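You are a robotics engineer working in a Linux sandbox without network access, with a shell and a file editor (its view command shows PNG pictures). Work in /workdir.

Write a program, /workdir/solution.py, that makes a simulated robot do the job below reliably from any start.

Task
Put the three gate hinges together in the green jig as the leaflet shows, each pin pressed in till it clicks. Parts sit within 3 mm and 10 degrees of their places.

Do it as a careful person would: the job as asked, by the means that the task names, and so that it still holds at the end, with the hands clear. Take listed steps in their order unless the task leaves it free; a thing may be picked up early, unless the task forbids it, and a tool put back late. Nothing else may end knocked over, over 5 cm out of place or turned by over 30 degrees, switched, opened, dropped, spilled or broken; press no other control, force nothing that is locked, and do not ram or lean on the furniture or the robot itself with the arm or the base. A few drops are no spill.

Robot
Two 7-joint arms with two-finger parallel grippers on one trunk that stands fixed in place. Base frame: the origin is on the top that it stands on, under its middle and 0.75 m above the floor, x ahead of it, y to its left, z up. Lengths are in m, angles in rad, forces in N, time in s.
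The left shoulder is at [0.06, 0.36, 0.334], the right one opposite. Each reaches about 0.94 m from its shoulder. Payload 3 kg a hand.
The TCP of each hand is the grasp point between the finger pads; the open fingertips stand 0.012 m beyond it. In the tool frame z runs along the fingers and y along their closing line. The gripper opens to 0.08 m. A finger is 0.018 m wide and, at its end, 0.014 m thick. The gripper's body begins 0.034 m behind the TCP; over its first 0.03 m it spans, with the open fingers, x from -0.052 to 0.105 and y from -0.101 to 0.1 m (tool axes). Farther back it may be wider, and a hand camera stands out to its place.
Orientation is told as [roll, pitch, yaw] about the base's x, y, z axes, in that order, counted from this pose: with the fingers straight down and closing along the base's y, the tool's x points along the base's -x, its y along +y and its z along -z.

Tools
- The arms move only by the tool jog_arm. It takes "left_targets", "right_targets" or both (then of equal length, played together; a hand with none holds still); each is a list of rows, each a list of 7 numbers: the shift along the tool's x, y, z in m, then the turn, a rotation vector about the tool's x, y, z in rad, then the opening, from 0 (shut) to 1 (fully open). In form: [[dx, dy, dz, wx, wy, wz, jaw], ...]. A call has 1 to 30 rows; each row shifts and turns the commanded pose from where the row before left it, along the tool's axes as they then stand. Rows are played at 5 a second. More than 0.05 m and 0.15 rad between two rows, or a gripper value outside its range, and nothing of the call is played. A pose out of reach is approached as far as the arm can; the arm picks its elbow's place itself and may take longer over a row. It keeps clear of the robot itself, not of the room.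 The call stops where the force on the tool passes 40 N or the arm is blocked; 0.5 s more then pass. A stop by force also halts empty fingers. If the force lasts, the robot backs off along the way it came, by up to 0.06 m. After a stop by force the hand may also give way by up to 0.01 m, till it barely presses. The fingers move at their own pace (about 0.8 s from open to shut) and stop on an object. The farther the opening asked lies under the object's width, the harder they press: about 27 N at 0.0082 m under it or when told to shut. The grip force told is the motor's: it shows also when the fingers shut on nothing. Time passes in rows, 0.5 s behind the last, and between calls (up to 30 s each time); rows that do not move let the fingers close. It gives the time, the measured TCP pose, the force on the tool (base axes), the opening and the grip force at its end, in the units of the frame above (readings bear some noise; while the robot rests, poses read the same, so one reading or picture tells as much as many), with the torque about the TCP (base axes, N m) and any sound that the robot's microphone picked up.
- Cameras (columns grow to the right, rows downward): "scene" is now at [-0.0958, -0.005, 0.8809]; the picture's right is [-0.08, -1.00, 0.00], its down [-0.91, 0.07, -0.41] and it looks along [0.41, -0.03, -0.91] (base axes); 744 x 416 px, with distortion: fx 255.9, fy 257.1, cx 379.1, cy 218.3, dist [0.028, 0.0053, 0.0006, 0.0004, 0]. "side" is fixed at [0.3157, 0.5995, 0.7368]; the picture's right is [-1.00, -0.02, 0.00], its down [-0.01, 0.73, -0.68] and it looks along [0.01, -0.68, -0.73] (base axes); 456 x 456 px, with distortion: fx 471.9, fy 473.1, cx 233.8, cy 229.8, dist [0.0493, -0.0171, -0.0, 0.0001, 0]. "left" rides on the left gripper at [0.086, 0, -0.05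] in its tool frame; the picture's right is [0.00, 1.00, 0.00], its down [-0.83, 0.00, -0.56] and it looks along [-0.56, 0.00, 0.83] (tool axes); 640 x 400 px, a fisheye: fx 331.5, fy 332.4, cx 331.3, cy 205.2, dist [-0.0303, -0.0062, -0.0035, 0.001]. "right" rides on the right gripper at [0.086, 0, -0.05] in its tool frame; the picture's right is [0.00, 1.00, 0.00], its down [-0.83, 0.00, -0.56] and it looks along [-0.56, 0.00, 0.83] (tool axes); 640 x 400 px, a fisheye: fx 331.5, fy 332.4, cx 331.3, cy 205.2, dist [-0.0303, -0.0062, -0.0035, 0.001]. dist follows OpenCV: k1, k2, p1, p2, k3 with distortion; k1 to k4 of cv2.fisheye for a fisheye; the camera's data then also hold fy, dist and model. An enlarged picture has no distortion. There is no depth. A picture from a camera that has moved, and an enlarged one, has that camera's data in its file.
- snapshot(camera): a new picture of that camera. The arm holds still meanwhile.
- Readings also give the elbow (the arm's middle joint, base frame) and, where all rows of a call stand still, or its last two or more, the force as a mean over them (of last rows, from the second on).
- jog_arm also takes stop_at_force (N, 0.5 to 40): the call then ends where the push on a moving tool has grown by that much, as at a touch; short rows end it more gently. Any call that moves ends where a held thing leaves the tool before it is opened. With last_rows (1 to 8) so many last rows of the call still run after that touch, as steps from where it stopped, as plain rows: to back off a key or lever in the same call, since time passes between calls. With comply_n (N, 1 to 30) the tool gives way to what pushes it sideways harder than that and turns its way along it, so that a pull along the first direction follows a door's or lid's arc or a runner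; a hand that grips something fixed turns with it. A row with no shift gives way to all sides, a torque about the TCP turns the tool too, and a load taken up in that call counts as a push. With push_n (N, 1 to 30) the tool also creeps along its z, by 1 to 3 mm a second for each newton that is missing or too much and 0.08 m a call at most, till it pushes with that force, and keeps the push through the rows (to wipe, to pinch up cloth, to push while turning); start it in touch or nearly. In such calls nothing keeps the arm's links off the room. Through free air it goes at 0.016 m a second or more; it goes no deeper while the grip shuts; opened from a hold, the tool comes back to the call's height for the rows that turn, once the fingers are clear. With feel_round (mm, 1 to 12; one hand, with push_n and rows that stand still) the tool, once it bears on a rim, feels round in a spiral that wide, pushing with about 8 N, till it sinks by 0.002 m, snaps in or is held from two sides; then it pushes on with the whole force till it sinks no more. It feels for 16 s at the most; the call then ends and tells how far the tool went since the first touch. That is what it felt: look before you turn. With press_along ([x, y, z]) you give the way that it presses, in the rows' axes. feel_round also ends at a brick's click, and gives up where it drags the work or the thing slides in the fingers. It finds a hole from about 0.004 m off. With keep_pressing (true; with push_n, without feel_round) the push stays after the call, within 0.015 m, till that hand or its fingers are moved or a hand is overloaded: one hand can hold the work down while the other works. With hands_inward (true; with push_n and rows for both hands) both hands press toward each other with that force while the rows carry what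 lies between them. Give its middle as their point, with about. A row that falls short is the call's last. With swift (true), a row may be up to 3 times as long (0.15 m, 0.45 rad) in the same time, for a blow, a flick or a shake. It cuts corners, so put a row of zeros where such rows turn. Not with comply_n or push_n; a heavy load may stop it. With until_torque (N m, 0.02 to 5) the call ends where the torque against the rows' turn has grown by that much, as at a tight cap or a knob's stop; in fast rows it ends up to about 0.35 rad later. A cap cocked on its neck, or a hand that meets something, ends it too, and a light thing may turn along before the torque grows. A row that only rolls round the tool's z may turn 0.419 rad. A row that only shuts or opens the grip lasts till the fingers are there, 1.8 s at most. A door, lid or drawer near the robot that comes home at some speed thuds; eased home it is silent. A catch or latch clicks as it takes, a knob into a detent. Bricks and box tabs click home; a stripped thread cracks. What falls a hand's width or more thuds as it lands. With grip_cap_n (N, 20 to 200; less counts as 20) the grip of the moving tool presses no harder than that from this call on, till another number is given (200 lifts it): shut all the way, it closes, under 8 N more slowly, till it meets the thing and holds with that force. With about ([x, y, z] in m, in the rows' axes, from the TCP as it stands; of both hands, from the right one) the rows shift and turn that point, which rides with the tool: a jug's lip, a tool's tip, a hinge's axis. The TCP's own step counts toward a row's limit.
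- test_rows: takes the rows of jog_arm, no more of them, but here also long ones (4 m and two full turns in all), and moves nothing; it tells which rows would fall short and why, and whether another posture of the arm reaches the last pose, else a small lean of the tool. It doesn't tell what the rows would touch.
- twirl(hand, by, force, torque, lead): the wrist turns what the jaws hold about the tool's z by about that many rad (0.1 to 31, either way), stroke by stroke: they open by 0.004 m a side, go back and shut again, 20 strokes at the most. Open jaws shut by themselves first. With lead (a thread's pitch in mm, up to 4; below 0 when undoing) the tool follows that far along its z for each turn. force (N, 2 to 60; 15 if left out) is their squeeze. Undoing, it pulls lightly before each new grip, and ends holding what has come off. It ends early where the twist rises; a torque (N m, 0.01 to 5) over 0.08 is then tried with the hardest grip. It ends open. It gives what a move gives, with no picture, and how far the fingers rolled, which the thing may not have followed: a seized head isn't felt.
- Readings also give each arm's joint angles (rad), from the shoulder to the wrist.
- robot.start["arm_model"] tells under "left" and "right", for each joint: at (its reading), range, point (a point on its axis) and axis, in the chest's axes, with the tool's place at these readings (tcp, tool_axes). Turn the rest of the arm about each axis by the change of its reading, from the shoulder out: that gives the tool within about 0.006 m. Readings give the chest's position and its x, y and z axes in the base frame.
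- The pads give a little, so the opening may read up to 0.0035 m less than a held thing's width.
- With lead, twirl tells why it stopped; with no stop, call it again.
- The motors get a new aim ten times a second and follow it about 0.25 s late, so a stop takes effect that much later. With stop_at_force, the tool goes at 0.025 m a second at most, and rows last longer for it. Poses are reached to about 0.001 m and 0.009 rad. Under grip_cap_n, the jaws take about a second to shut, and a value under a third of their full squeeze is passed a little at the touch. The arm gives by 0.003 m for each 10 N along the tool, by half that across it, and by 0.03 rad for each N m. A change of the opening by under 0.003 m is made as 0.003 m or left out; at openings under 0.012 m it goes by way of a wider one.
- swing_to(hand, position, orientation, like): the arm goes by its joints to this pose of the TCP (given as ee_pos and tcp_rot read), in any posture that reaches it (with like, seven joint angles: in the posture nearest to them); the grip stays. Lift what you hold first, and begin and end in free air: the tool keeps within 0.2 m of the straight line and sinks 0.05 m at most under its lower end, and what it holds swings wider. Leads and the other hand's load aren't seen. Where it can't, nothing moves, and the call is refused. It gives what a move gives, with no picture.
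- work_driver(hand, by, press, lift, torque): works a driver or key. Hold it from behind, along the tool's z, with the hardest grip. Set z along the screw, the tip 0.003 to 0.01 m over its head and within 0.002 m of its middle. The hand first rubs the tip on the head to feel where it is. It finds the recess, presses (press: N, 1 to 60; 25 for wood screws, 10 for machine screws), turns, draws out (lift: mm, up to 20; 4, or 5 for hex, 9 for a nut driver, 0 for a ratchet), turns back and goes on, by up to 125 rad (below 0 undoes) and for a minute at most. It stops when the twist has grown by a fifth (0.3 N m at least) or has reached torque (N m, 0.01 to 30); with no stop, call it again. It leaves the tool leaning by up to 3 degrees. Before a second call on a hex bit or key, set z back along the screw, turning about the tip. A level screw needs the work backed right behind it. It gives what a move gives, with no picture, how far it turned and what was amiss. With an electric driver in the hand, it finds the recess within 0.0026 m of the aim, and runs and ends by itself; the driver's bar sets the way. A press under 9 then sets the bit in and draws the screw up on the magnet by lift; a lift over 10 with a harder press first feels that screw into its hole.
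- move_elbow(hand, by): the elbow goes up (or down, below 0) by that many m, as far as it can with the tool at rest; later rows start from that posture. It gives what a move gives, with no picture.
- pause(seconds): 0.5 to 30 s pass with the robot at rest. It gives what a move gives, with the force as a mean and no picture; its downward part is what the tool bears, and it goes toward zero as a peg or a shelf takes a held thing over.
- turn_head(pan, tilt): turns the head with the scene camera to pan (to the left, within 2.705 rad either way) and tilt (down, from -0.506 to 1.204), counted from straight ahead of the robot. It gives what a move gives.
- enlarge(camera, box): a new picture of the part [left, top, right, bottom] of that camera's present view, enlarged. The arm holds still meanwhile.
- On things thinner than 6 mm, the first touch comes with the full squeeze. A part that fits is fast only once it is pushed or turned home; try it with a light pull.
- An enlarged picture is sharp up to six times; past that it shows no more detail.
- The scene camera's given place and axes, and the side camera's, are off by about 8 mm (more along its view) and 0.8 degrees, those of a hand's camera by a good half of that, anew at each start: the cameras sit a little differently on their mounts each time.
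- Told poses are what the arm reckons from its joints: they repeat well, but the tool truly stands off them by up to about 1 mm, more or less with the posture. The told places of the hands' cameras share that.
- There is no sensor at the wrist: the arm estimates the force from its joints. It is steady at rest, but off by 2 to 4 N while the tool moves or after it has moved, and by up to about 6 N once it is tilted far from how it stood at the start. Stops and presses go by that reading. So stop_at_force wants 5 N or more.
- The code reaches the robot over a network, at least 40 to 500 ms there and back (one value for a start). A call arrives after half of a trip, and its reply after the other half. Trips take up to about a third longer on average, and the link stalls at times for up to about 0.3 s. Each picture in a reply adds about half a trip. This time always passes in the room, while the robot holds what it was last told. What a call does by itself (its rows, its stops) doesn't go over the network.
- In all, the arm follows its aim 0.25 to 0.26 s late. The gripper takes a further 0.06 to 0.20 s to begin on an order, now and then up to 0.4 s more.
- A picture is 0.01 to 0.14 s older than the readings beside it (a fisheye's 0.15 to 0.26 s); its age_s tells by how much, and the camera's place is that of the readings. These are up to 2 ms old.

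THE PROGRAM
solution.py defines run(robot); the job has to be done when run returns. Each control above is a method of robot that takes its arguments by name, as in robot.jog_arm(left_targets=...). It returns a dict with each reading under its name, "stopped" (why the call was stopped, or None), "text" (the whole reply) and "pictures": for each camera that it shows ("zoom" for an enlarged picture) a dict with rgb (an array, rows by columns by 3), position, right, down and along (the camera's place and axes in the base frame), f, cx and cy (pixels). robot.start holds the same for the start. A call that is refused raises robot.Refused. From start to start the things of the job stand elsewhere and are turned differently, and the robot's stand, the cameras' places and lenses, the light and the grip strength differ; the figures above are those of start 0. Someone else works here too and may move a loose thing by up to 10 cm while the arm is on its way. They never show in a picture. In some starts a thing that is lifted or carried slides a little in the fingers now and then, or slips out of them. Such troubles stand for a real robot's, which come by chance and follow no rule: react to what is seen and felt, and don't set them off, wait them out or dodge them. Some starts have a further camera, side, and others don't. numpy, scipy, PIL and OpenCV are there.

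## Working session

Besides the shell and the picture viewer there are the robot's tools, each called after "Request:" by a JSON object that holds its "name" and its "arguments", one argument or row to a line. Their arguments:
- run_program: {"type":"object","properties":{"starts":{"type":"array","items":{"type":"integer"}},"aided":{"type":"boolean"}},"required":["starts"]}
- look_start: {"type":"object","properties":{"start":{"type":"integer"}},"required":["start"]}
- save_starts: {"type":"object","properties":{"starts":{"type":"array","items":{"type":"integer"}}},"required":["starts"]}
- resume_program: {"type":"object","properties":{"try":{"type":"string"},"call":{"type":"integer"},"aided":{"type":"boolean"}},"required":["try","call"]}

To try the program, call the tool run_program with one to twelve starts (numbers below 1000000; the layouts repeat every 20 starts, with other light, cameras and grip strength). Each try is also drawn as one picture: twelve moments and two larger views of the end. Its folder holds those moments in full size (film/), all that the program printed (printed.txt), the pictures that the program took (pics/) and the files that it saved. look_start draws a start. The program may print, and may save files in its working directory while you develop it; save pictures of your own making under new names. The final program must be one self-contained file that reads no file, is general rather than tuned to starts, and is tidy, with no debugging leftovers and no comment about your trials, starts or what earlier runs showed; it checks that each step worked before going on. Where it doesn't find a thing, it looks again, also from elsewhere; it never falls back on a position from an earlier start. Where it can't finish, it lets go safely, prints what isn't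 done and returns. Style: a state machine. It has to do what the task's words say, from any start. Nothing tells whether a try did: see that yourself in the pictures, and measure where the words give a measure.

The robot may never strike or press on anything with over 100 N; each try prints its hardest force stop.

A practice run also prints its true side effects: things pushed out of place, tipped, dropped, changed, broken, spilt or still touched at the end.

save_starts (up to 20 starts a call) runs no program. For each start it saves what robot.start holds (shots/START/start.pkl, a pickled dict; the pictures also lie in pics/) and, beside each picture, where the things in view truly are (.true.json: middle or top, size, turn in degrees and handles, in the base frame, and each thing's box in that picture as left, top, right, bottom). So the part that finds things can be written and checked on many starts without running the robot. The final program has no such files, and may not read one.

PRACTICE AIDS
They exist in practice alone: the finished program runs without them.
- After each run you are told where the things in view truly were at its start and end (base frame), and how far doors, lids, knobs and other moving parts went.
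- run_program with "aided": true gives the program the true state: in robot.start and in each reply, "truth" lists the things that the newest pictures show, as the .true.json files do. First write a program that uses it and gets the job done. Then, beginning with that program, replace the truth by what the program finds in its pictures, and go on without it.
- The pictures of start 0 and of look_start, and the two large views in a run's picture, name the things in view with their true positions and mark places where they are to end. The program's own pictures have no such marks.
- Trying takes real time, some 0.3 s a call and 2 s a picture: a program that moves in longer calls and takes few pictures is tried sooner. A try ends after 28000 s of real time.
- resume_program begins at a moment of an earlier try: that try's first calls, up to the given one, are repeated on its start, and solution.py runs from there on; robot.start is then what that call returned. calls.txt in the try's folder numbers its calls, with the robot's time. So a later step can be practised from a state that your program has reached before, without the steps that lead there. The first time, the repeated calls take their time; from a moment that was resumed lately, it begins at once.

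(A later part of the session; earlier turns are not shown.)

View /workdir/pics/z.png

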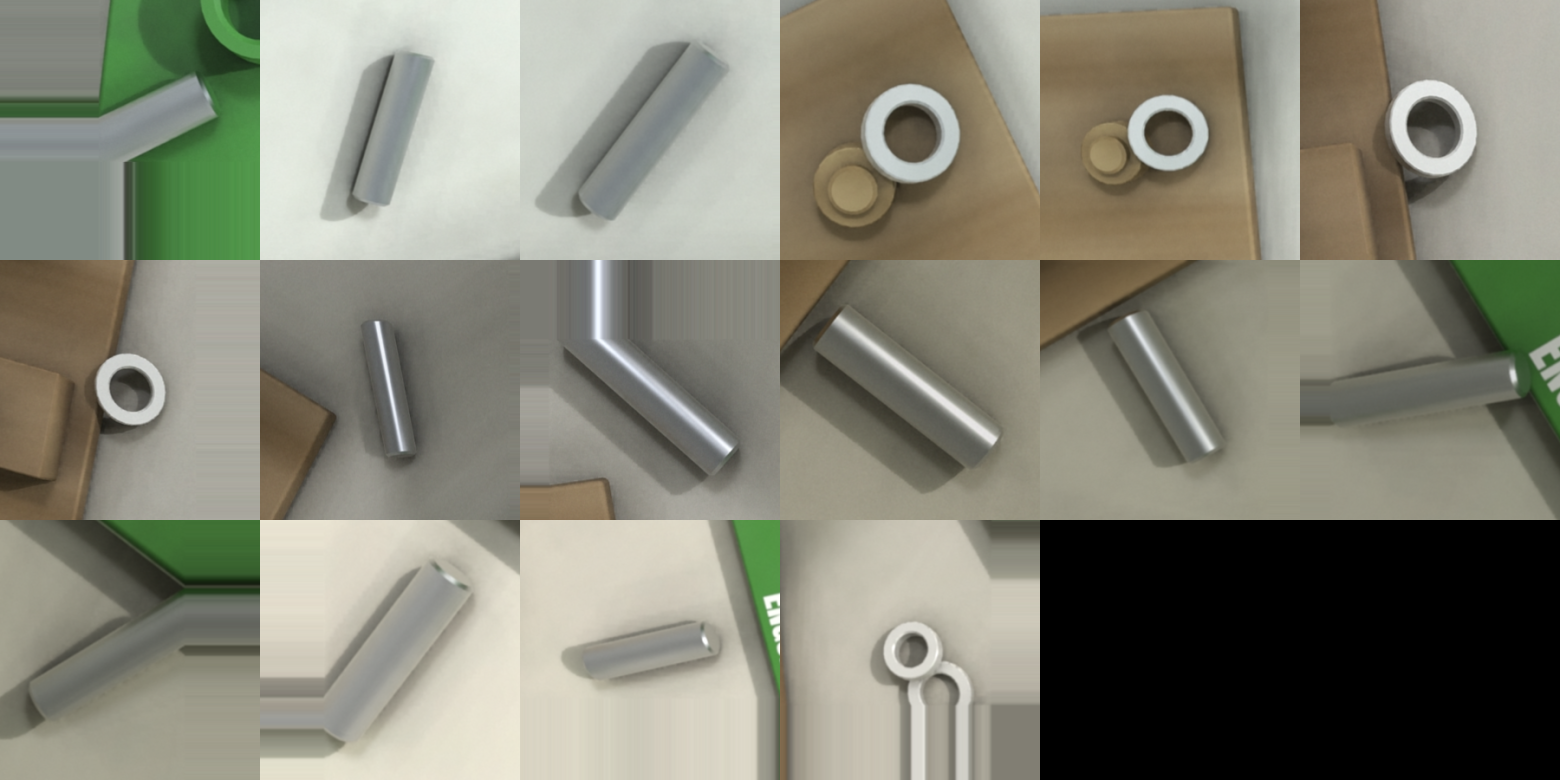

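```bash
cd /workdir && wc -l src/*.py && cat src/k_job.py
```

```text
   16 src/a_head.py
   74 src/b_geom.py
   98 src/c_kin.py
  135 src/d_space.py
  105 src/e_rig.py
   68 src/f_shape.py
  255 src/g_things.py
  191 src/h_sight.py
  137 src/h_sweep.py
  123 src/i_pilot.py
  178 src/j_scout.py
  394 src/k_job.py
 1774 total


# ---------------------------------------------------------------- the job

LIFT, LOOK_GAP, FINGER_PLAY = 0.05, 0.022, 0.014
MOST_TRIES = 12
FOOT_ROOM = 0.15


class State(Enum):
    SURVEY = auto()
    CALIBRATE = auto()
    FIND_PARTS = auto()
    NEXT_PART = auto()
    SEARCH = auto()
    SLIDE_BOARD = auto()
    APPROACH = auto()
    GRASP = auto()
    CARRY = auto()
    INSERT = auto()
    RELEASE = auto()
    CHECK = auto()
    TAMP = auto()
    SET_DOWN = auto()
    LET_GO = auto()
    BACK_OFF = auto()
    INSPECT = auto()
    PARK = auto()
    DONE = auto()


class Job:
    """The state machine. Each state is the method of its name, which gives the next state."""

    def __init__(self, robot):
        self.rig, self.bench = Rig(robot), Bench()
        self.eyes, self.pilot = Eyes(self.rig), Pilot(self.rig, self.bench)
        self.scout = Scout(self.pilot, self.eyes)
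        self.surveys, self.inspections, self.slid, self.given_up = 0, 0, False, set()
        self.part = self.hand = self.grip = self.grip_name = None
        self.held = self.taken_from = self.missed_at = self.goal = None
        self.insertions, self.unclicked = 0, False

    def run(self):
        state = State.SURVEY
        while state is not State.DONE:
            try:
                state = getattr(self, state.name.lower())()
            except Trouble as trouble:
                print(f"{state.name.lower()}: {trouble}")
                state = self.way_out(state, trouble)
        undone = [part.name for part in self.bench.parts if not part.seated]
        print("Not in place: " + ", ".join(undone) if undone else "All three hinges are together.")

    def way_out(self, state, trouble):
        """The state that follows a step which went wrong."""
        if state is State.PARK:
            return State.DONE
        if self.part is None:
            return State.SURVEY if self.surveys < 3 else State.PARK
        if isinstance(trouble, Slipped):
            self.missed_at, self.part.frame = self.rig.tool(self.hand)[:3, 3], None
            self.forget_load()
        if self.held is not None:
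            return State.LET_GO if state is State.SET_DOWN else State.SET_DOWN
        if state is State.SEARCH:
            self.part.tries += MOST_TRIES // 2
        return State.NEXT_PART if state in (State.SEARCH, State.BACK_OFF) else State.BACK_OFF

    # ------------------------------------------------------------ getting to know the bench

    def survey(self):
        self.surveys += 1
        self.scout.survey((0.21, 0.08, 0.32)[self.surveys - 1])
        return State.CALIBRATE

    def calibrate(self):
        for hand in HANDS[::-1]:
            self.pilot.travel(OTHER[hand], REST_POSTURES[0])
            self.scout.calibrate(hand)
        self.scout.find_leaflet()
        return State.FIND_PARTS

    def find_parts(self):
        self.scout.find_parts()
        return State.NEXT_PART

    def next_part(self):
        """The first part in the leaflet's order that is not in place yet."""
        bench = self.bench
        for part in bench.parts:
            if part.tries >= MOST_TRIES and not part.seated:
                self.given_up.add(part.size)
            if part.seated or part.size in self.given_up:
                continue
            self.part, self.insertions = part, 0
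            part.tries += 1
            if part.frame is None:
                return State.SEARCH
            if part.kind == "pin" and apart(part.frame, bench.jig @ part.seat) < 4 * MM:
                return State.TAMP
            cramped = part.kind == "washer" and not self.slid and bench.room_for_washers() < FOOT_ROOM
            return State.SLIDE_BOARD if cramped else State.APPROACH
        return State.INSPECT if self.inspections < 3 else State.PARK

    def search(self):
        place = self.bench.jig[:3, 3] if self.missed_at is None else self.missed_at
        self.bench.note(self.part, self.scout.search(self.part, place))
        return State.NEXT_PART

    def slide_board(self):
        """Push the pin board a little away from the arm's foot, so that a hand gets at the washers."""
        bench, rig, gap = self.bench, self.rig, 0.011
        self.slid, away = True, bench.pin_block[:3, 1]
        length = gap + min(0.035, FOOT_ROOM + 0.02 - bench.room_for_washers())
        place = apply(bench.pin_block, (0, -PIN_BLOCK_HALF[1] - gap - FINGER_WIDTH / 2, BOARD_TOP + FINGERTIP + 5 * MM))
        tools = [tool_down(place, yaw_of(bench.pin_block) + side * np.pi / 2, pitch)
                 for side in (-1, 1) for pitch in (0, -0.17, 0.17)]
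        self.take_up_either(tools, LIFT, [], FULL_OPENING)
        if not self.lower([(0.03, 0.01), (0, 0.005)], (8,), 2.5 * MM):
            raise Trouble("the fingers do not get behind the pin block")
        rig.jog(self.hand, shifted(self.goal, length * away), strides=0.002, stop_at_force=15)
        tool = rig.tool(self.hand)
        bench.shift_pin_board(max(0, difference(self.goal, tool)[:3] @ away - gap) * away)
        rig.jog(self.hand, shifted(tool, -0.006 * away), shifted(tool, LIFT * UP - 0.006 * away))
        return State.NEXT_PART

    def take_up_either(self, tools, lift, without, opening):
        """Bring the handier of the empty hands to lift above one of the tool poses, which becomes the goal."""
        choices = [stance for hand in HANDS for stance in self.pilot.stances(hand, tools, lift, without, opening)]
        stance = self.pilot.take_up(sorted(choices, key=lambda stance: stance.cost))
        self.hand, self.goal = stance.hand, stance.tool
        self.rig.set_opening(self.hand, opening)

    # ------------------------------------------------------------ picking up

    def choose_grip(self):
        """The handiest hand and grip that serve both where the part is and at its seat; gives the stances."""
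        part, least, choices = self.part, np.inf, []
        seat, stack = self.bench.jig @ part.seat, self.bench.stack(part.size)
        for (index, grip), hand in product(enumerate(part.grips()), HANDS):
            if grip.cost + 0.6 > least or (hand, index) in part.bad_grips:
                continue
            opening = grip.width + FINGER_PLAY
            here = self.pilot.stances(hand, [part.frame @ tool for tool in grip.tools], LIFT, [part], opening)
            if not here or grip.cost + here[0].cost + 0.3 > least:
                continue
            there = self.pilot.stances(hand, [seat @ tool for tool in grip.tools], part.depth + LOOK_GAP, [part, *stack], opening)
            if there and grip.cost + here[0].cost + there[0].cost < least:
                least, choices = grip.cost + here[0].cost + there[0].cost, here
                self.hand, self.grip, self.grip_name = hand, grip, (hand, index)
        if not choices:
            part.tries = MOST_TRIES
            raise Trouble(f"no grip on the {part.name} is in reach")
        return choices

    def see_lying(self, spread):
        """Take a close look at the part where it should be. Tells whether it is there, and notes its place."""
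        part, fits = self.part, {}
        view = self.eyes.close(self.hand, part.corners(part.frame), 0.004 + 2 * spread)
        screens, tilt = self.bench.screens(part.frame, [part]), 0.004 if part.reach else 0.015
        for other in self.bench.parts:
            if other.kind == part.kind and not other.seated:
                shape = other.core if part.kind == "pin" and part.stored() else other.shape
                fits[other] = locate([view], shape, part.frame, (spread, spread, 0.7 * MM, tilt, tilt, 15 * spread * (part.reach > 0)), screens)
        best = max(fits, key=lambda other: fits[other][1])
        frame, share = fits[best]
        if share < SEEN:
            part.false_leads.append(part.frame)
            self.missed_at, part.frame = part.frame[:3, 3], None
            raise Trouble(f"the {part.name} is not where it was")
        if best is not part:
            part.frame, part.home, best.frame, best.home = best.frame, best.home, part.frame, part.home
            raise Trouble(f"the {best.name} was taken for the {part.name}")
        part.frame = part.upright(frame)
        return frame

    def approach(self):
        part = self.part
        choices = self.choose_grip()
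        self.rig.set_opening(self.hand, self.grip.width + FINGER_PLAY)
        try:
            hold = inverse(part.frame) @ self.pilot.take_up(choices).tool
        except Trouble:
            part.bad_grips.add(self.grip_name)
            raise
        self.see_lying(0.002)
        self.goal = part.frame @ hold
        return State.GRASP

    def height_left(self):
        return self.rig.tool(self.hand)[2, 3] - self.goal[2, 3]

    def lower(self, stages, forces, enough):
        """Go down to the goal through (height, stride) stages till a touch. Tells whether it got low enough."""
        for force in forces:
            ahead = [(height, stride) for height, stride in stages if height < self.height_left() - MM] or stages[-1:]
            self.rig.jog(self.hand, *[shifted(self.goal, height * UP) for height, _ in ahead],
                         strides=[stride for _, stride in ahead], stop_at_force=force)
            if self.height_left() < enough:
                return True
        return False

    def grasp(self):
        rig, part, hand = self.rig, self.part, self.hand
        if not self.lower([(0.04, 0.01), (0, 0.01)], (8, 12), 2.5 * MM):
            part.bad_grips.add(self.grip_name)
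            raise Trouble(f"the fingers do not get round the {part.name}")
        frame = self.see_lying(0.001)
        self.held, self.taken_from, part.frame = inverse(rig.tool(hand)) @ frame, part.frame, None
        rig.set_opening(hand, 0.0)
        rig.jog(hand, shifted(rig.tool(hand), LIFT * UP))
        self.see_held()
        return State.CARRY

    def see_held(self):
        """Check that the part is in the hand, and note how it sits there."""
        part, opening = self.part, self.rig.opening(self.hand)
        if opening < max(0.4 * MM, self.grip.width - 4 * MM):
            raise Slipped(f"the {part.name} is not in the hand")
        spreads = np.array([1.5 * MM, 0.4 * MM, 2.5 * MM, 0.01, 0.04, 0.06 * (part.reach > 0)])
        for widening in (1, 4):
            view = self.eyes.close(self.hand, part.corners(self.rig.tool(self.hand) @ self.held), 0.004 * widening + 0.002)
            frame, share = locate([view], part.shape, view.tool @ self.held, widening * spreads, axes=view.tool[:3, :3])
            if share > 0.3:
                self.held = inverse(view.tool) @ frame
                self.pilot.load[self.hand] = part.balls(self.held)
                return
        raise Trouble(f"the {part.name} does not sit in the hand as it should")

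    def forget_load(self):
        self.held, self.pilot.load[self.hand] = None, np.zeros((0, 4))

    # ------------------------------------------------------------ putting in

    def bring_over(self, frames, lift, without):
        """Carry the part to lift above one of the frames; gives that frame."""
        tools = [frame @ inverse(self.held) for frame in frames]
        return self.pilot.take_up(self.pilot.stances(self.hand, tools, lift, without, self.grip.width + 0.01)).tool @ self.held

    def see_socket(self, part):
        """A close view of the part's place in the jig, and the jig's frame in it; None if the jig is not there."""
        bench, y = self.bench, SOCKETS[part.size, 1]
        seat, top = bench.jig @ part.seat, part.height if self.held is None else part.depth
        points = np.r_[apply(seat, rectangle(-0.022, 0.022, -0.022, 0.022, top)),
                       apply(bench.jig, rectangle(-0.035, 0.04, y - 0.022, y + 0.022, 0.015))]
        view = self.eyes.close(self.hand, np.r_[points, part.corners(seat)] if self.held is None else points, 0.002)
        screens = bench.screens(seat) + ([] if self.held is None else [(part.shape, view.tool @ self.held)])
        jig, share = locate([view], bench.jig_shape, bench.jig, (1.5 * MM, 1.5 * MM, 0.7 * MM, 0.003, 0.003, 0.005), screens)
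        if share < SEEN:
            return view, None
        if apart(jig, bench.jig) > 2 * MM:
            bench.place_jig(standing(*jig[:2, 3], 0, yaw_of(jig)))
        return view, jig

    def see_seat(self):
        """Where the part's seat is, by a close look past the held part; None if the jig is not there."""
        bench, part = self.bench, self.part
        view, jig = self.see_socket(part)
        if jig is None:
            return None
        seat, stack = jig @ part.seat, bench.stack(part.size)
        if stack:
            base = stack[min(1, len(stack) - 1)]
            screens = [(part.shape, view.tool @ self.held), (bench.jig_shape, jig)]
            screens += [(other.shape, jig @ other.seat) for other in stack if other is not base]
            spreads = (0.6 * MM, 0.6 * MM, (1.5 if base.kind == "pin" else 0.4) * MM, 0.01, 0.01, 0.02 * (base.reach > 0))
            frame, share = locate([view], base.shape, jig @ base.seat, spreads, screens)
            if share > SEEN:
                seat[:2, 3] = apply(frame, base.height * UP)[:2]
        return seat

    def carry(self):
        bench, part = self.bench, self.part
        self.insertions += 1
        if self.insertions > 4:
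            raise Trouble(f"the {part.name} does not go in")
        seat = bench.jig @ part.seat
        spins = [0] if part.reach else np.arange(18) * np.pi / 9
        try:
            spin = inverse(seat) @ self.bring_over([seat @ standing(0, 0, 0, yaw) for yaw in spins],
                                                   part.depth + LOOK_GAP, bench.stack(part.size))
        except Trouble as trouble:
            if not isinstance(trouble, Slipped):
                part.bad_grips.add(self.grip_name)
            raise
        self.see_held()
        seat = self.see_seat()
        if seat is None:
            self.scout.find_jig_again()
            return State.CARRY
        self.goal = seat @ spin @ inverse(self.held)
        return State.INSERT

    def insert(self):
        part, rig = self.part, self.rig
        rig.jog(self.hand, *[shifted(self.goal, (part.depth + gap) * UP) for gap in (0.015, 0.006)])
        stages = [(part.depth + 2 * MM, 4 * MM), (part.depth - 4 * MM, 2 * MM), (part.stand_off + 3 * MM, 5 * MM),
                  (part.stand_off if part.kind == "washer" else -MM, 1.5 * MM)]
        # A washer slides home by itself once it is over the pin.
        if not self.lower(stages, (10, 14, 18), part.depth - 3 * MM if part.kind == "washer" else part.stand_off + 2.5 * MM):
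            rig.jog(self.hand, shifted(self.goal, (part.depth + LOOK_GAP) * UP))
            return State.CARRY
        self.unclicked = part.kind == "pin" and not self.press_home((16, 22, 28))
        return State.RELEASE

    def release(self):
        part = self.part
        self.rig.set_opening(self.hand, self.grip.width + 0.01)
        self.forget_load()
        part.frame = self.bench.jig @ part.seat
        self.rig.jog(self.hand, shifted(self.goal, (part.depth + LOOK_GAP) * UP), strides=0.02)
        return State.TAMP if self.unclicked else State.CHECK

    def press_home(self, forces):
        """Press down, harder each time; tells whether the pin clicked."""
        return any(self.rig.push_down(self.hand, force) for force in forces)

    def tamp(self):
        """Press the pin home with the tips of the shut fingers."""
        rig, part = self.rig, self.part
        top = apply(self.bench.jig @ part.seat, (part.height + FINGERTIP) * UP)
        tools = [tool_down(top, yaw) for yaw in np.arange(24) * np.pi / 12]
        self.take_up_either(tools, 0.03, [*self.bench.stack(part.size), part], 0.0)
        self.lower([(0.008, 0.005), (0, 0.002)], (10,), 0.01)
        self.press_home((22, 30))
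        rig.jog(self.hand, shifted(self.goal, 0.03 * UP))
        rig.set_opening(self.hand, 0.04)
        return State.CHECK

    def see_in_jig(self, part):
        """Look how the part sits in the jig, and note it."""
        bench = self.bench
        view, jig = self.see_socket(part)
        if jig is None:
            self.hand = self.scout.find_jig_again()
            view, jig = self.see_socket(part)
        if jig is None:
            raise Trouble("the jig is not in sight")
        seat = jig @ part.seat
        frame, share = locate([view], part.shape, seat, (MM, MM, 2 * MM, 0.015, 0.015, 0.04 * (part.reach > 0)),
                              [(bench.jig_shape, jig), *bench.screens(seat, [part])])
        bench.note(part, bench.jig @ inverse(jig) @ frame if share > SEEN else None)
        if not part.seated:
            self.missed_at = seat[:3, 3]
            print(f"The {part.name} does not sit as it should.")

    def check(self):
        self.see_in_jig(self.part)
        return State.NEXT_PART

    def inspect(self):
        """Look at each hinge once more, now that all are done."""
        bench = self.bench
        self.inspections += 1
        tops = [bench.stack(size)[-1] for size in range(3) if bench.stack(size)]
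        self.hand = self.scout.hover(HANDS, bench.jig[:3, 3], 0.36)
        for part in tops:
            self.see_in_jig(part)
        return State.PARK if all(part.seated for part in tops) else State.NEXT_PART

    # ------------------------------------------------------------ getting out of trouble

    def set_down(self):
        """Put the held part back where it was taken from."""
        self.rig.jog(self.hand, shifted(self.rig.tool(self.hand), 0.03 * UP))
        self.goal = self.bring_over([self.taken_from], LIFT, self.bench.stack(self.part.size)) @ inverse(self.held)
        return State.LET_GO

    def let_go(self):
        """Lower the held part till it rests, and open the hand."""
        tool = self.rig.tool(self.hand)
        self.goal = shifted(tool, -self.part.corners(tool @ self.held)[:, 2].min() * UP)
        self.missed_at = tool[:3, 3]
        self.forget_load()
        self.lower([(0.03, 0.008), (-MM, 0.003)], (8,), 0.0)
        return State.BACK_OFF

    def back_off(self):
        """Open the hand and lift it clear."""
        if self.hand:
            self.rig.set_opening(self.hand, max(self.rig.aim[self.hand], self.rig.opening(self.hand) + 0.01, 0.03))
            tool = self.rig.tool(self.hand)
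            self.rig.jog(self.hand, shifted(tool, np.clip(0.15 - tool[2, 3], 0, 0.06) * UP), strides=0.02)
        return State.NEXT_PART

    def park(self):
        for hand in sorted(HANDS, key=lambda each: each != self.hand):
            self.pilot.travel(hand, REST_POSTURES[0])
        return State.DONE


def run(robot):
    Job(robot).run()
```

```bash
cd /workdir && cat src/j_scout.py src/g_things.py
```

```text
# ---------------------------------------------------------------- finding things

SEEN = 0.35
ROUGHLY = (0.008, 0.008, 0.005, 0.008, 0.008, 0.03)
OVERVIEW_HEIGHT = 0.36
SCAN_PLACES = (("right", 0.23, -0.25), ("right", 0.31, -0.4), ("left", 0.31, 0.12), ("left", 0.23, 0.28))
MORE_PLACES = (("right", 0.33, -0.2), ("right", 0.22, -0.45), ("right", 0.28, -0.05),
               ("left", 0.2, 0.1), ("left", 0.35, 0.35))


def sightings(plans, part, shape, levels, area, count=8):
    """Where the part may stand upright, each place with how well the views bear it out."""
    found, tilt = [], 0.004 if part.reach else 0.01
    for _, frame in sweep(plans, shape, [standing(0, 0, level) for level in levels], area, count):
        near = [plan for plan in plans if plan.covers(around(frame[:3, 3], 0.07))]
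        found.append(max((confirm(near, part.shape if part.reach else shape, frame @ standing(0, 0, 0, yaw),
                                  np.array([MM, MM, 0.7 * MM, tilt, tilt, 0.03 * (part.reach > 0)]))
                          for yaw in (blade_yaws(near, part.size, frame) if part.reach and near else [0.0])),
                         key=lambda fit: fit[0]))
    return found


def share_out(parts, found):
    """Give each part one of its sightings, no two of them at one place. Gives shares and frames."""
    places, table = [], {}
    for row, fits in enumerate(found):
        for share, frame in sorted(fits, key=lambda fit: fit[0]):
            column = next((i for i, place in enumerate(places) if apart(place, frame) < 0.015), len(places))
            places[column:column + 1] = places[column:column + 1] or [frame]
            table[row, column] = share, frame
    shares = np.zeros((len(parts), len(places)))
    for cell, (share, _) in table.items():
        shares[cell] = share
    cells = zip(*linear_sum_assignment(shares, maximize=True))
    return {parts[cell[0]]: table[cell] for cell in cells if cell in table}


class Scout:
    """Looks over the top with the hand cameras and keeps the bench up to date."""

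    def __init__(self, pilot, eyes):
        self.pilot, self.eyes, self.rig, self.bench = pilot, eyes, pilot.rig, pilot.bench
        self.overview = []

    def view_from(self, hand, tools):
        self.pilot.take_up(self.pilot.stances(hand, tools))
        return self.eyes.whole(hand)

    def hover(self, hands, place, distance, heading=0.0):
        """Bring one of the hands' cameras to look down on a place; gives that hand."""
        choices = []
        for hand, (pitch, cost) in product(hands, ((0.43, 0.0), (0.15, 0.3))):
            tools = [tool_down((0, 0, 0), heading + by, pitch) for by in (0, -0.3, 0.3)]
            aim = self.eyes.mount[hand] @ pose(distance * unit(np.array([0, -0.17, 1])))
            tools = [shifted(tool, (*place[:2], 0) - (tool @ aim)[:3, 3]) for tool in tools]
            choices += [stance._replace(cost=stance.cost + cost) for stance in self.pilot.stances(hand, tools)]
        return self.pilot.take_up(sorted(choices, key=lambda stance: stance.cost)).hand

    def scan(self, hands, place, distance=0.36, heading=0.0):
        """Plans of the top round a place; none where no camera gets there."""
        try:
            hand = self.hover(hands, place, distance, heading)
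        except Trouble:
            return []
        return [Plan(view, 0.8 * MM) for view in self.eyes.tiles(hand)]

    def survey(self, aside):
        """Find the leaflet and the jig, from high above."""
        for hand in HANDS:
            tool = self.rig.tool(hand)
            self.rig.jog(hand, shifted(tool, max(0, OVERVIEW_HEIGHT + 0.01 - tool[2, 3]) * UP), strides=0.04)
        self.overview = [(hand, self.view_from(hand, [tool_down((0.36, side * aside, OVERVIEW_HEIGHT), 0, pitch)]))
                         for (hand, side), pitch in product(zip(HANDS, (1, -1)), (0, 0.45))]
        self.find_jig([view for _, view in self.overview])
        self.find_leaflet()

    def find_leaflet(self):
        for hand, view in self.overview:
            view.mount = self.eyes.mount[hand]
        plans = [Plan(view, 4 * MM, margin=0.5) for _, view in self.overview]
        rests = [standing(0, 0, 0, yaw) for yaw in np.radians(np.arange(-45, 46, 1.5))]
        (merit, frame), = sweep(plans, leaflet_shape(), rests, np.array([(0.25, -0.45), (0.62, 0.45)]), 1, tile=2)
        if merit < 0.12:
            raise Trouble("the leaflet is not in sight")
        self.bench.leaflet = frame

    def find_jig(self, views):
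        bench, groups = self.bench, []
        for frame in green_plates([Plan(view, 2 * MM) for view in views]):
            screens = [(part.shape, frame @ part.seat) for part in bench.parts if part.seated]
            fits = [locate([view], bench.jig_shape, frame, ROUGHLY, screens, grain=1.5 * MM) for view in views]
            groups.append((sum(share for _, share in fits), frame, [fit for fit, share in fits if share > SEEN]))
        _, frame, fits = max(groups, key=lambda group: group[0])
        if not fits:
            raise Trouble("the jig is not in sight")
        x, y, _, _, _, by = np.mean([difference(frame, fit) for fit in fits], 0)
        bench.place_jig(nudged(frame, np.array([x, y, 0, 0, 0, by])))

    def find_jig_again(self):
        """Look for the jig round its last place; gives the hand that stays above it."""
        place = self.bench.jig[:3, 3]
        views = []
        for aside, heading in ((-0.06, 0.5), (0.03, -0.5)):
            hand = self.hover(HANDS, (max(place[0], 0.24), place[1] + aside), 0.38, heading)
            views.append(self.eyes.whole(hand))
        self.find_jig(views)
        return hand

    def calibrate(self, hand):
        """Find how the camera truly sits on the hand, by looking at the jig from three sides."""
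        bench, eyes, seen = self.bench, self.eyes, []
        for along, yaw in ((-0.045, 0.4), (0.045, 2.5), (0, -1.7)):
            tools = [tool_down(apply(bench.jig, (0, along, 0.14)), yaw + by) for by in (-0.35, 0, 0.35)]
            try:
                whole = self.view_from(hand, tools)
            except Trouble:
                continue
            frame, _ = locate([whole], bench.jig_shape, bench.jig, ROUGHLY, grain=1.5 * MM)
            views = [eyes.close(hand, apply(frame, rectangle(-0.035, 0.04, y - 0.02, y + 0.02, 0.02))) for y in SOCKETS[::2, 1]]
            frame, share = locate(views, bench.jig_shape, frame, (MM, MM, 2 * MM, 0.005, 0.005, 0.005))
            if share > SEEN:
                seen.append((views[0].tool, inverse(views[0].camera) @ frame))
        if len(seen) < 2:
            raise Trouble(f"the {hand} camera does not find the jig")

        def mount(values):
            return eyes.told[hand] @ nudged(np.eye(4), values[:6])

        def gaps(values):
            jig = nudged(bench.jig, values[6:])
            misses = [difference(jig, tool @ mount(values) @ local) * (1, 1, 1, 0.1, 0.1, 0.1) for tool, local in seen]
            return np.concatenate([*misses, values[8:11] * (10, 1, 1), values[3:6] * 0.01]) / MM

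        values = least_squares(gaps, np.zeros(12)).x
        eyes.mount[hand] = mount(values)
        bench.place_jig(nudged(bench.jig, values[6:]))

    def find_parts(self):
        bench, plans = self.bench, []
        area = np.array([WORK_AREA[0], (min(WORK_AREA[1, 0], bench.leaflet[0, 3] + 0.05), WORK_AREA[1, 1])])
        for places, heading in ((SCAN_PLACES, 0.0), (MORE_PLACES, 0.6)):
            for hand, x, y in places:
                plans += self.scan([hand], (x, y), heading=heading * np.sign(y))
            found = share_out(bench.parts, [sightings(plans, part, part.core, [part.store_level], area) for part in bench.parts])
            found = {part: frame for part, (share, frame) in found.items() if share > 0.25}
            if len(found) == len(bench.parts):
                break
        for part, frame in found.items():
            part.frame = part.home = standing(*frame[:2, 3], part.store_level, yaw_of(frame))
        pins = np.array([frame[:2, 3] for part, frame in found.items() if part.kind == "pin"])
        if len(pins) == 3:
            across = np.linalg.svd(pins - pins.mean(0))[2][1]
            across *= np.sign(across[0])
            bench.pin_block = standing(*pins.mean(0), 0, np.arctan2(-across[0], across[1]))
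        bench.surveyed = True

    def search(self, part, place):
        """Look for a part round the place where it was missed, then all over the top."""
        bench, plans = self.bench, []
        close = [(HANDS, (max(place[0], 0.22), place[1] + aside), 0.3, heading) for aside, heading in ((0.04, 0.4), (-0.04, -0.6))]
        wide = [([hand], (x, y), 0.36, 0.0) for hand, x, y in SCAN_PLACES + MORE_PLACES]
        taken = [other.frame for other in bench.parts if other is not part and other.frame is not None and not other.seated]
        for scans, area in ((close, around(place, 0.14)), (wide, WORK_AREA)):
            for scan in scans:
                plans += self.scan(*scan)
            if not plans:
                continue
            found = sightings(plans, part, part.shape if part.kind == "pin" else part.core, [0, BOARD_TOP], area)
            for frame in (part.home, bench.jig @ part.seat):
                if frame is not None:
                    found += sightings(plans, part, part.core, [frame[2, 3]], around(frame[:3, 3], 0.005), 1)
            found = [(share, frame) for share, frame in found if share > 0.3
                     and all(apart(frame, other) > 0.012 for other in taken + part.false_leads)]
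            if found:
                return part.upright(max(found, key=lambda fit: fit[0])[1])
        raise Trouble(f"the {part.name} is nowhere in sight")


# ---------------------------------------------------------------- the things of the job

SIZES = ("small", "medium", "large")
BARREL_RADIUS = np.array([10.5, 12.0, 13.5]) * MM
BARREL_HEIGHT = np.array([42.0, 49.0, 56.0]) * MM
BLADE_REACH = np.array([52.5, 61.0, 69.5]) * MM
BLADE_THICKNESS = 4 * MM
PIN_RADIUS = np.array([6.0, 7.0, 8.0]) * MM
PIN_LENGTH, PIN_DEPTH, WASHER_HEIGHT = 52 * MM, 22 * MM, 5 * MM
PLATE_TOP, SOCKET_TOP, BOARD_TOP, PIN_BLOCK_TOP, POST_TOP = 12 * MM, 28 * MM, 11 * MM, 27 * MM, 20 * MM
JIG_HALF, PIN_BLOCK_HALF = np.array([0.065, 0.13]), np.array([0.09, 0.022])
SOCKETS = np.array([(-0.015, y) for y in (0.085, 0.0, -0.085)])
FINGER_WIDTH, FINGERTIP = 18 * MM, 12 * MM
LEAFLET_HALF_WIDTH, LEAFLET_LENGTH, LEAFLET_LEAN = 0.21, 0.306, np.radians(30)

# A way to hold a part: the width between the fingers and the poses of the tool, in the part's frame, that serve alike.
Grip = namedtuple("Grip", "cost width tools")


def rectangle(x0, x1, y0, y1, z):
    return np.array([(x0, y0, z), (x1, y0, z), (x1, y1, z), (x0, y1, z)])


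def gripper_shape(opening):
    shape = Shape()
    shape.slab((-0.022, -0.104, -0.1), (0.022, 0.104, -0.035))
    for side in (-1, 1):
        for inner, outer, back, front in ((0.0005, 0.015, -0.011, 0.0125), (0.009, 0.028, -0.04, -0.008)):
            low, high = sorted(side * (opening / 2 + np.array([inner, outer])))
            shape.slab((-0.0105, low, back), (0.0105, high, front))
    return shape


def jig_shape():
    """The jig, with x along its slots."""
    shape = Shape()
    x, y = JIG_HALF - 1.25 * MM
    shape.frame(rectangle(-x, x, -y, y, PLATE_TOP), 24)
    shape.slab((-x, -y, 0), (x, y, PLATE_TOP))
    for centre, radius in zip(SOCKETS, BARREL_RADIUS):
        for wider, z in ((5.6, SOCKET_TOP), (2.0, SOCKET_TOP), (0.46, SOCKET_TOP - 1.5 * MM), (5.6, PLATE_TOP)):
            shape.ring(radius + wider * MM, z, centre, gap=0.45, count=40)
        shape.rod(radius + 5.6 * MM, PLATE_TOP, SOCKET_TOP, centre, bore=radius + 2 * MM)
        near, far = centre[0] + 35.9 * MM, centre[0] + 50.05 * MM
        for side in (-1, 1):
            low, high = sorted(centre[1] + side * np.array([4.54, 8.07]) * MM)
            for z in (PLATE_TOP, 23 * MM):
                shape.frame(rectangle(near, far, low, high, z), 4)
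            shape.slab((near, low - 2 * MM * (side > 0), 0), (far, high + 2 * MM * (side < 0), 20 * MM))
            shape.slab((near, low, 0), (far, high, 23 * MM))
    return shape


def leaflet_shape():
    """The leaflet on its stand, with x away from the reader: the sheet and its three darkest drawings."""
    shape, face = Shape(), pose(axes=turn((0, LEAFLET_LEAN, 0)))
    for corners, count in (([(210, 3), (-210, 3), (-210, 305), (210, 305)], 16),
                           ([(-107, 13), (-160, 13), (-160, 118), (-107, 118)], 9),
                           ([(195, 203), (163, 217), (104, 184), (135, 170)], 6),
                           ([(92, 68), (5, 24), (-47, 44), (5, 24)], 6)):
        shape.frame(apply(face, np.insert(corners, 0, 0, axis=1) * MM), count)
    return shape


def barrel_shape(size, upper, notch=0.0, side_on=False):
    shape, radius, height = Shape(side_on), BARREL_RADIUS[size], BARREL_HEIGHT[size]
    bore = PIN_RADIUS[size] + 0.2 * MM
    shape.ring(radius, 0.5 * MM, gap=notch)
    if upper:
        shape.rod(radius, 0.5 * MM, height - 0.9 * MM)
        shape.ring(radius, height - 0.9 * MM, gap=notch)
        shape.ball(0.61 * radius, height + 2.5 * MM + 0.515 * radius)
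    else:
        shape.rod(radius, 0.5 * MM, height - 0.5 * MM, bore=bore + 0.8 * MM)
        shape.ring(radius - 0.1 * MM, height - 0.3 * MM, gap=notch)
        shape.ring(bore + 0.8 * MM, height, count=36)
        shape.ring(bore, height - 0.8 * MM, count=24)
    return shape


def with_blade(shape, size):
    """The shape with a leaf's blade added, along x."""
    start, end, low, high = BARREL_RADIUS[size], BLADE_REACH[size] - 0.2 * MM, 0.3 * MM, BARREL_HEIGHT[size] - 0.35 * MM
    for y in (-1.95 * MM, 1.95 * MM):
        shape.line((start, y, low), (end, y, low), 16)
        shape.line((start, y, high), (end, y, high), 20)
        shape.line((end, y, low), (end, y, high), shape.side_count)
    shape.line((end, -2 * MM, high), (end, 2 * MM, high), 3)
    shape.slab((start - MM, -1.95 * MM, 0), (end, 1.95 * MM, high))
    return shape


def pin_shape(size, in_block=False, side_on=False):
    shape, radius = Shape(side_on), PIN_RADIUS[size]
    foot = PIN_BLOCK_TOP - BOARD_TOP if in_block else 0.7 * MM
    shape.rod(radius, foot, PIN_LENGTH - MM)
    shape.ring(radius + 1.5 * MM * in_block, foot)
    shape.ring(radius, PIN_LENGTH - MM)
    shape.ring(radius - MM, PIN_LENGTH)
    return shape


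def washer_shape(size):
    shape, radius, bore = Shape(), BARREL_RADIUS[size], PIN_RADIUS[size] + 0.3 * MM
    shape.rod(radius, 0, WASHER_HEIGHT - 0.4 * MM, bore=bore + 0.6 * MM, outlined=False)
    shape.ring(radius, 0.35 * MM)
    shape.ring(radius, WASHER_HEIGHT - 0.4 * MM)
    shape.ring(bore + 0.6 * MM, WASHER_HEIGHT, count=36)
    shape.ring(bore, WASHER_HEIGHT - 0.6 * MM, count=24)
    return shape


class Part:
    """A loose part: what it is, where it belongs in the jig and where it was last seen.

    Its frame has z along its axis, from its foot. core is its shape as stored, less a blade. It enters its seat
    depth above it, and goes down without force till stand_off above it."""

    def __init__(self, kind, size):
        self.kind, self.size, self.name = kind, size, f"{SIZES[size]} {kind}"
        self.frame, self.home, self.seated = None, None, False
        self.tries, self.bad_grips, self.false_leads = 0, set(), []
        self.radius, self.height, self.reach, self.stand_off = BARREL_RADIUS[size], BARREL_HEIGHT[size], 0.0, 0.0
        self.store_level, shoulder = BOARD_TOP, PLATE_TOP + BARREL_HEIGHT[size]
        if kind == "pin":
            self.shape, self.core = pin_shape(size), pin_shape(size, in_block=True)
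            self.radius, self.height, self.grip_level = PIN_RADIUS[size], PIN_LENGTH, PIN_LENGTH - 6 * MM
            level, self.depth, self.stand_off = shoulder - PIN_DEPTH, PIN_DEPTH, 5 * MM
        elif kind == "washer":
            self.shape = self.core = washer_shape(size)
            self.height, self.grip_level, self.store_level = WASHER_HEIGHT, WASHER_HEIGHT / 2, POST_TOP
            level, self.depth, self.stand_off = shoulder, PIN_LENGTH - PIN_DEPTH, 3 * MM
        else:
            upper = kind == "upper leaf"
            self.shape, self.core = with_blade(barrel_shape(size, upper, 0.2), size), barrel_shape(size, upper)
            self.reach, self.grip_level = BLADE_REACH[size], self.height - (5 if upper else 8) * MM
            self.height += upper * (2.5 * MM + 1.125 * self.radius)
            level = shoulder + WASHER_HEIGHT if upper else PLATE_TOP
            self.depth = PIN_LENGTH - PIN_DEPTH - WASHER_HEIGHT if upper else SOCKET_TOP - PLATE_TOP
        self.seat = standing(*SOCKETS[size], level, np.pi * (kind == "upper leaf"))

    def stored(self):
        """Whether the part stands where it was laid out."""
        known = self.frame is not None and self.home is not None
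        return known and apart(self.frame, self.home) < 5 * MM and lean_of(self.frame) < 0.3

    def upright(self, frame):
        return standing(*apply(frame, self.grip_level * UP) - self.grip_level * UP, yaw_of(frame))

    def corners(self, frame):
        r = self.radius
        points = [*rectangle(-r, r, -r, r, 0), *rectangle(-r, r, -r, r, self.height)]
        return apply(frame, points + [(self.reach, 0, 0), (self.reach, 0, self.grip_level)])

    def boxes(self):
        r = self.radius
        boxes = [block(self.frame, (-r, -r, 0), (r, r, self.height))]
        if self.reach:
            boxes.append(block(self.frame, (0, -2 * MM, 0), (self.reach, 2 * MM, BARREL_HEIGHT[self.size])))
        return boxes

    def balls(self, in_hand):
        """Balls in the tool's frame that cover the part while it is held."""
        r = self.radius
        levels = np.linspace(min(r, self.height) / 2, self.height - min(r, self.height) / 2, 3)
        middles = [(x, 0, z) for x in np.linspace(0, self.reach - r / 2, 4 if self.reach else 1) for z in levels]
        return np.c_[apply(in_hand, middles), np.full(len(middles), 1.1 * r)]

    def grips(self):
        """The ways to hold the part, handiest first."""
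        def tools(out, spins, lean, short=(0, 0, 0)):
            return [standing(out, 0, self.grip_level, np.radians(spin))
                    @ pose(axes=POINTING_DOWN @ turn((0, np.radians(lean), 0))) @ pose(short) for spin in spins]

        round_about = range(0, 360, 15)
        if self.kind == "pin":
            return [Grip(abs(lean) / 25, 2 * self.radius, tools(0, round_about, lean)) for lean in (0, -10, 10, -20, 20)]
        if self.kind == "washer" and not self.stored():
            return [Grip(abs(lean) / 8, 2 * self.radius, tools(0, round_about, lean, (0, 0, -(10.2 + abs(lean) / 7) * MM)))
                    for lean in (0, -8, 8)]
        if self.kind == "washer":
            return [Grip(abs(lean) / 25 + 60 * out, 2 * self.radius, tools(0, round_about, lean, (out, 0, -7.5 * MM)))
                    for lean, out in ((0, 0), (-8, 0), (8, 0), (-16, 0), (16, 0), (-16, 4 * MM), (-21, 5 * MM))]
        grips = [Grip(abs(by) / 300 + abs(lean) / 25 + 0.8 * (side == 0), 2 * self.radius, tools(0, [side + by], lean))
                 for side, turns in ((180, (0, -15, 15, -30, 30)), (0, (0, -30, 30)))
                 for by in turns for lean in (0, -10, 10)]
        grips += [Grip(0.4 + 20 * out + abs(lean) / 25, BLADE_THICKNESS, tools(out, [side], lean))
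                  for out in (self.radius + 15 * MM, self.reach - 11 * MM) for side in (180, 0) for lean in (0, -10, 10)]
        return sorted(grips, key=lambda grip: grip.cost)


class Bench:
    """What is known of the things on the top."""

    def __init__(self):
        self.parts = [Part(kind, size) for kind in ("lower leaf", "pin", "washer", "upper leaf") for size in range(3)]
        self.jig_shape, self.jig, self.leaflet, self.pin_block = jig_shape(), None, None, None
        self.surveyed = False

    def stack(self, size):
        return [part for part in self.parts if part.size == size and part.seated]

    def place_jig(self, frame):
        self.jig = frame
        for part in self.parts:
            if part.seated:
                part.frame = frame @ part.seat

    def note(self, part, frame):
        """Note where a part was seen (None: nowhere), and whether that is its place in the jig."""
        part.frame, part.seated = frame, False
        if frame is not None:
            gap = difference(self.jig @ part.seat, frame)
            turned = part.reach and np.linalg.norm(gap[3:]) > np.radians(6)
            part.seated = np.linalg.norm(gap[:2]) < 2.5 * MM and abs(gap[2]) < 2 * MM and not turned

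    def room_for_washers(self):
        """How near the washers on the pin board are to the foot of an arm."""
        washers = [part.frame for part in self.parts if part.kind == "washer" and part.stored()]
        if self.pin_block is None or not washers:
            return np.inf
        return min(apart(frame, pose(foot)) for frame in washers for foot in ARM_FOOT.values())

    def shift_pin_board(self, by):
        self.pin_block = shifted(self.pin_block, by)
        for part in self.parts:
            if not part.reach and part.home is not None:
                if part.stored():
                    part.frame = shifted(part.frame, by)
                part.home = shifted(part.home, by)

    def boxes(self, without=()):
        """The obstacles for the arms; where the things are not known yet, the room that they may take."""
        known = [part for part in self.parts if part.frame is not None]
        side = max([0.58] + [0.115 - part.frame[1, 3] for part in known])
        boxes = [block(pose(), (-1, -2, 0), (1, -side, 2)), block(pose(), (0.63, -1, 0), (1, 1, 2))]
        if self.leaflet is None:
            boxes.append(block(pose(), (0.1, -1, 0), (1, 1, 0.28)))
        else:
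            face = self.leaflet @ pose(axes=turn((0, LEAFLET_LEAN, 0)))
            boxes.append(block(face, (-0.005, -LEAFLET_HALF_WIDTH - 0.005, 0), (0.05, LEAFLET_HALF_WIDTH + 0.005, LEAFLET_LENGTH)))
        if not self.surveyed:
            boxes.append(block(pose(), (0.1, -1, 0), (1, 1, 0.09)))
        if self.pin_block is not None:
            boxes.append(block(self.pin_block, (*-PIN_BLOCK_HALF, 0), (*PIN_BLOCK_HALF, PIN_BLOCK_TOP)))
        if self.jig is not None:
            boxes.append(block(self.jig, (*-JIG_HALF, 0), (*JIG_HALF, PLATE_TOP)))
        return boxes + [box for part in known if part not in without for box in part.boxes()]

    def screens(self, near, without=()):
        """The shapes that may hide something at the place near."""
        return [(part.shape, part.frame) for part in self.parts if part.frame is not None and part not in without
                and np.linalg.norm(part.frame[:2, 3] - near[:2, 3]) < 0.12]
```

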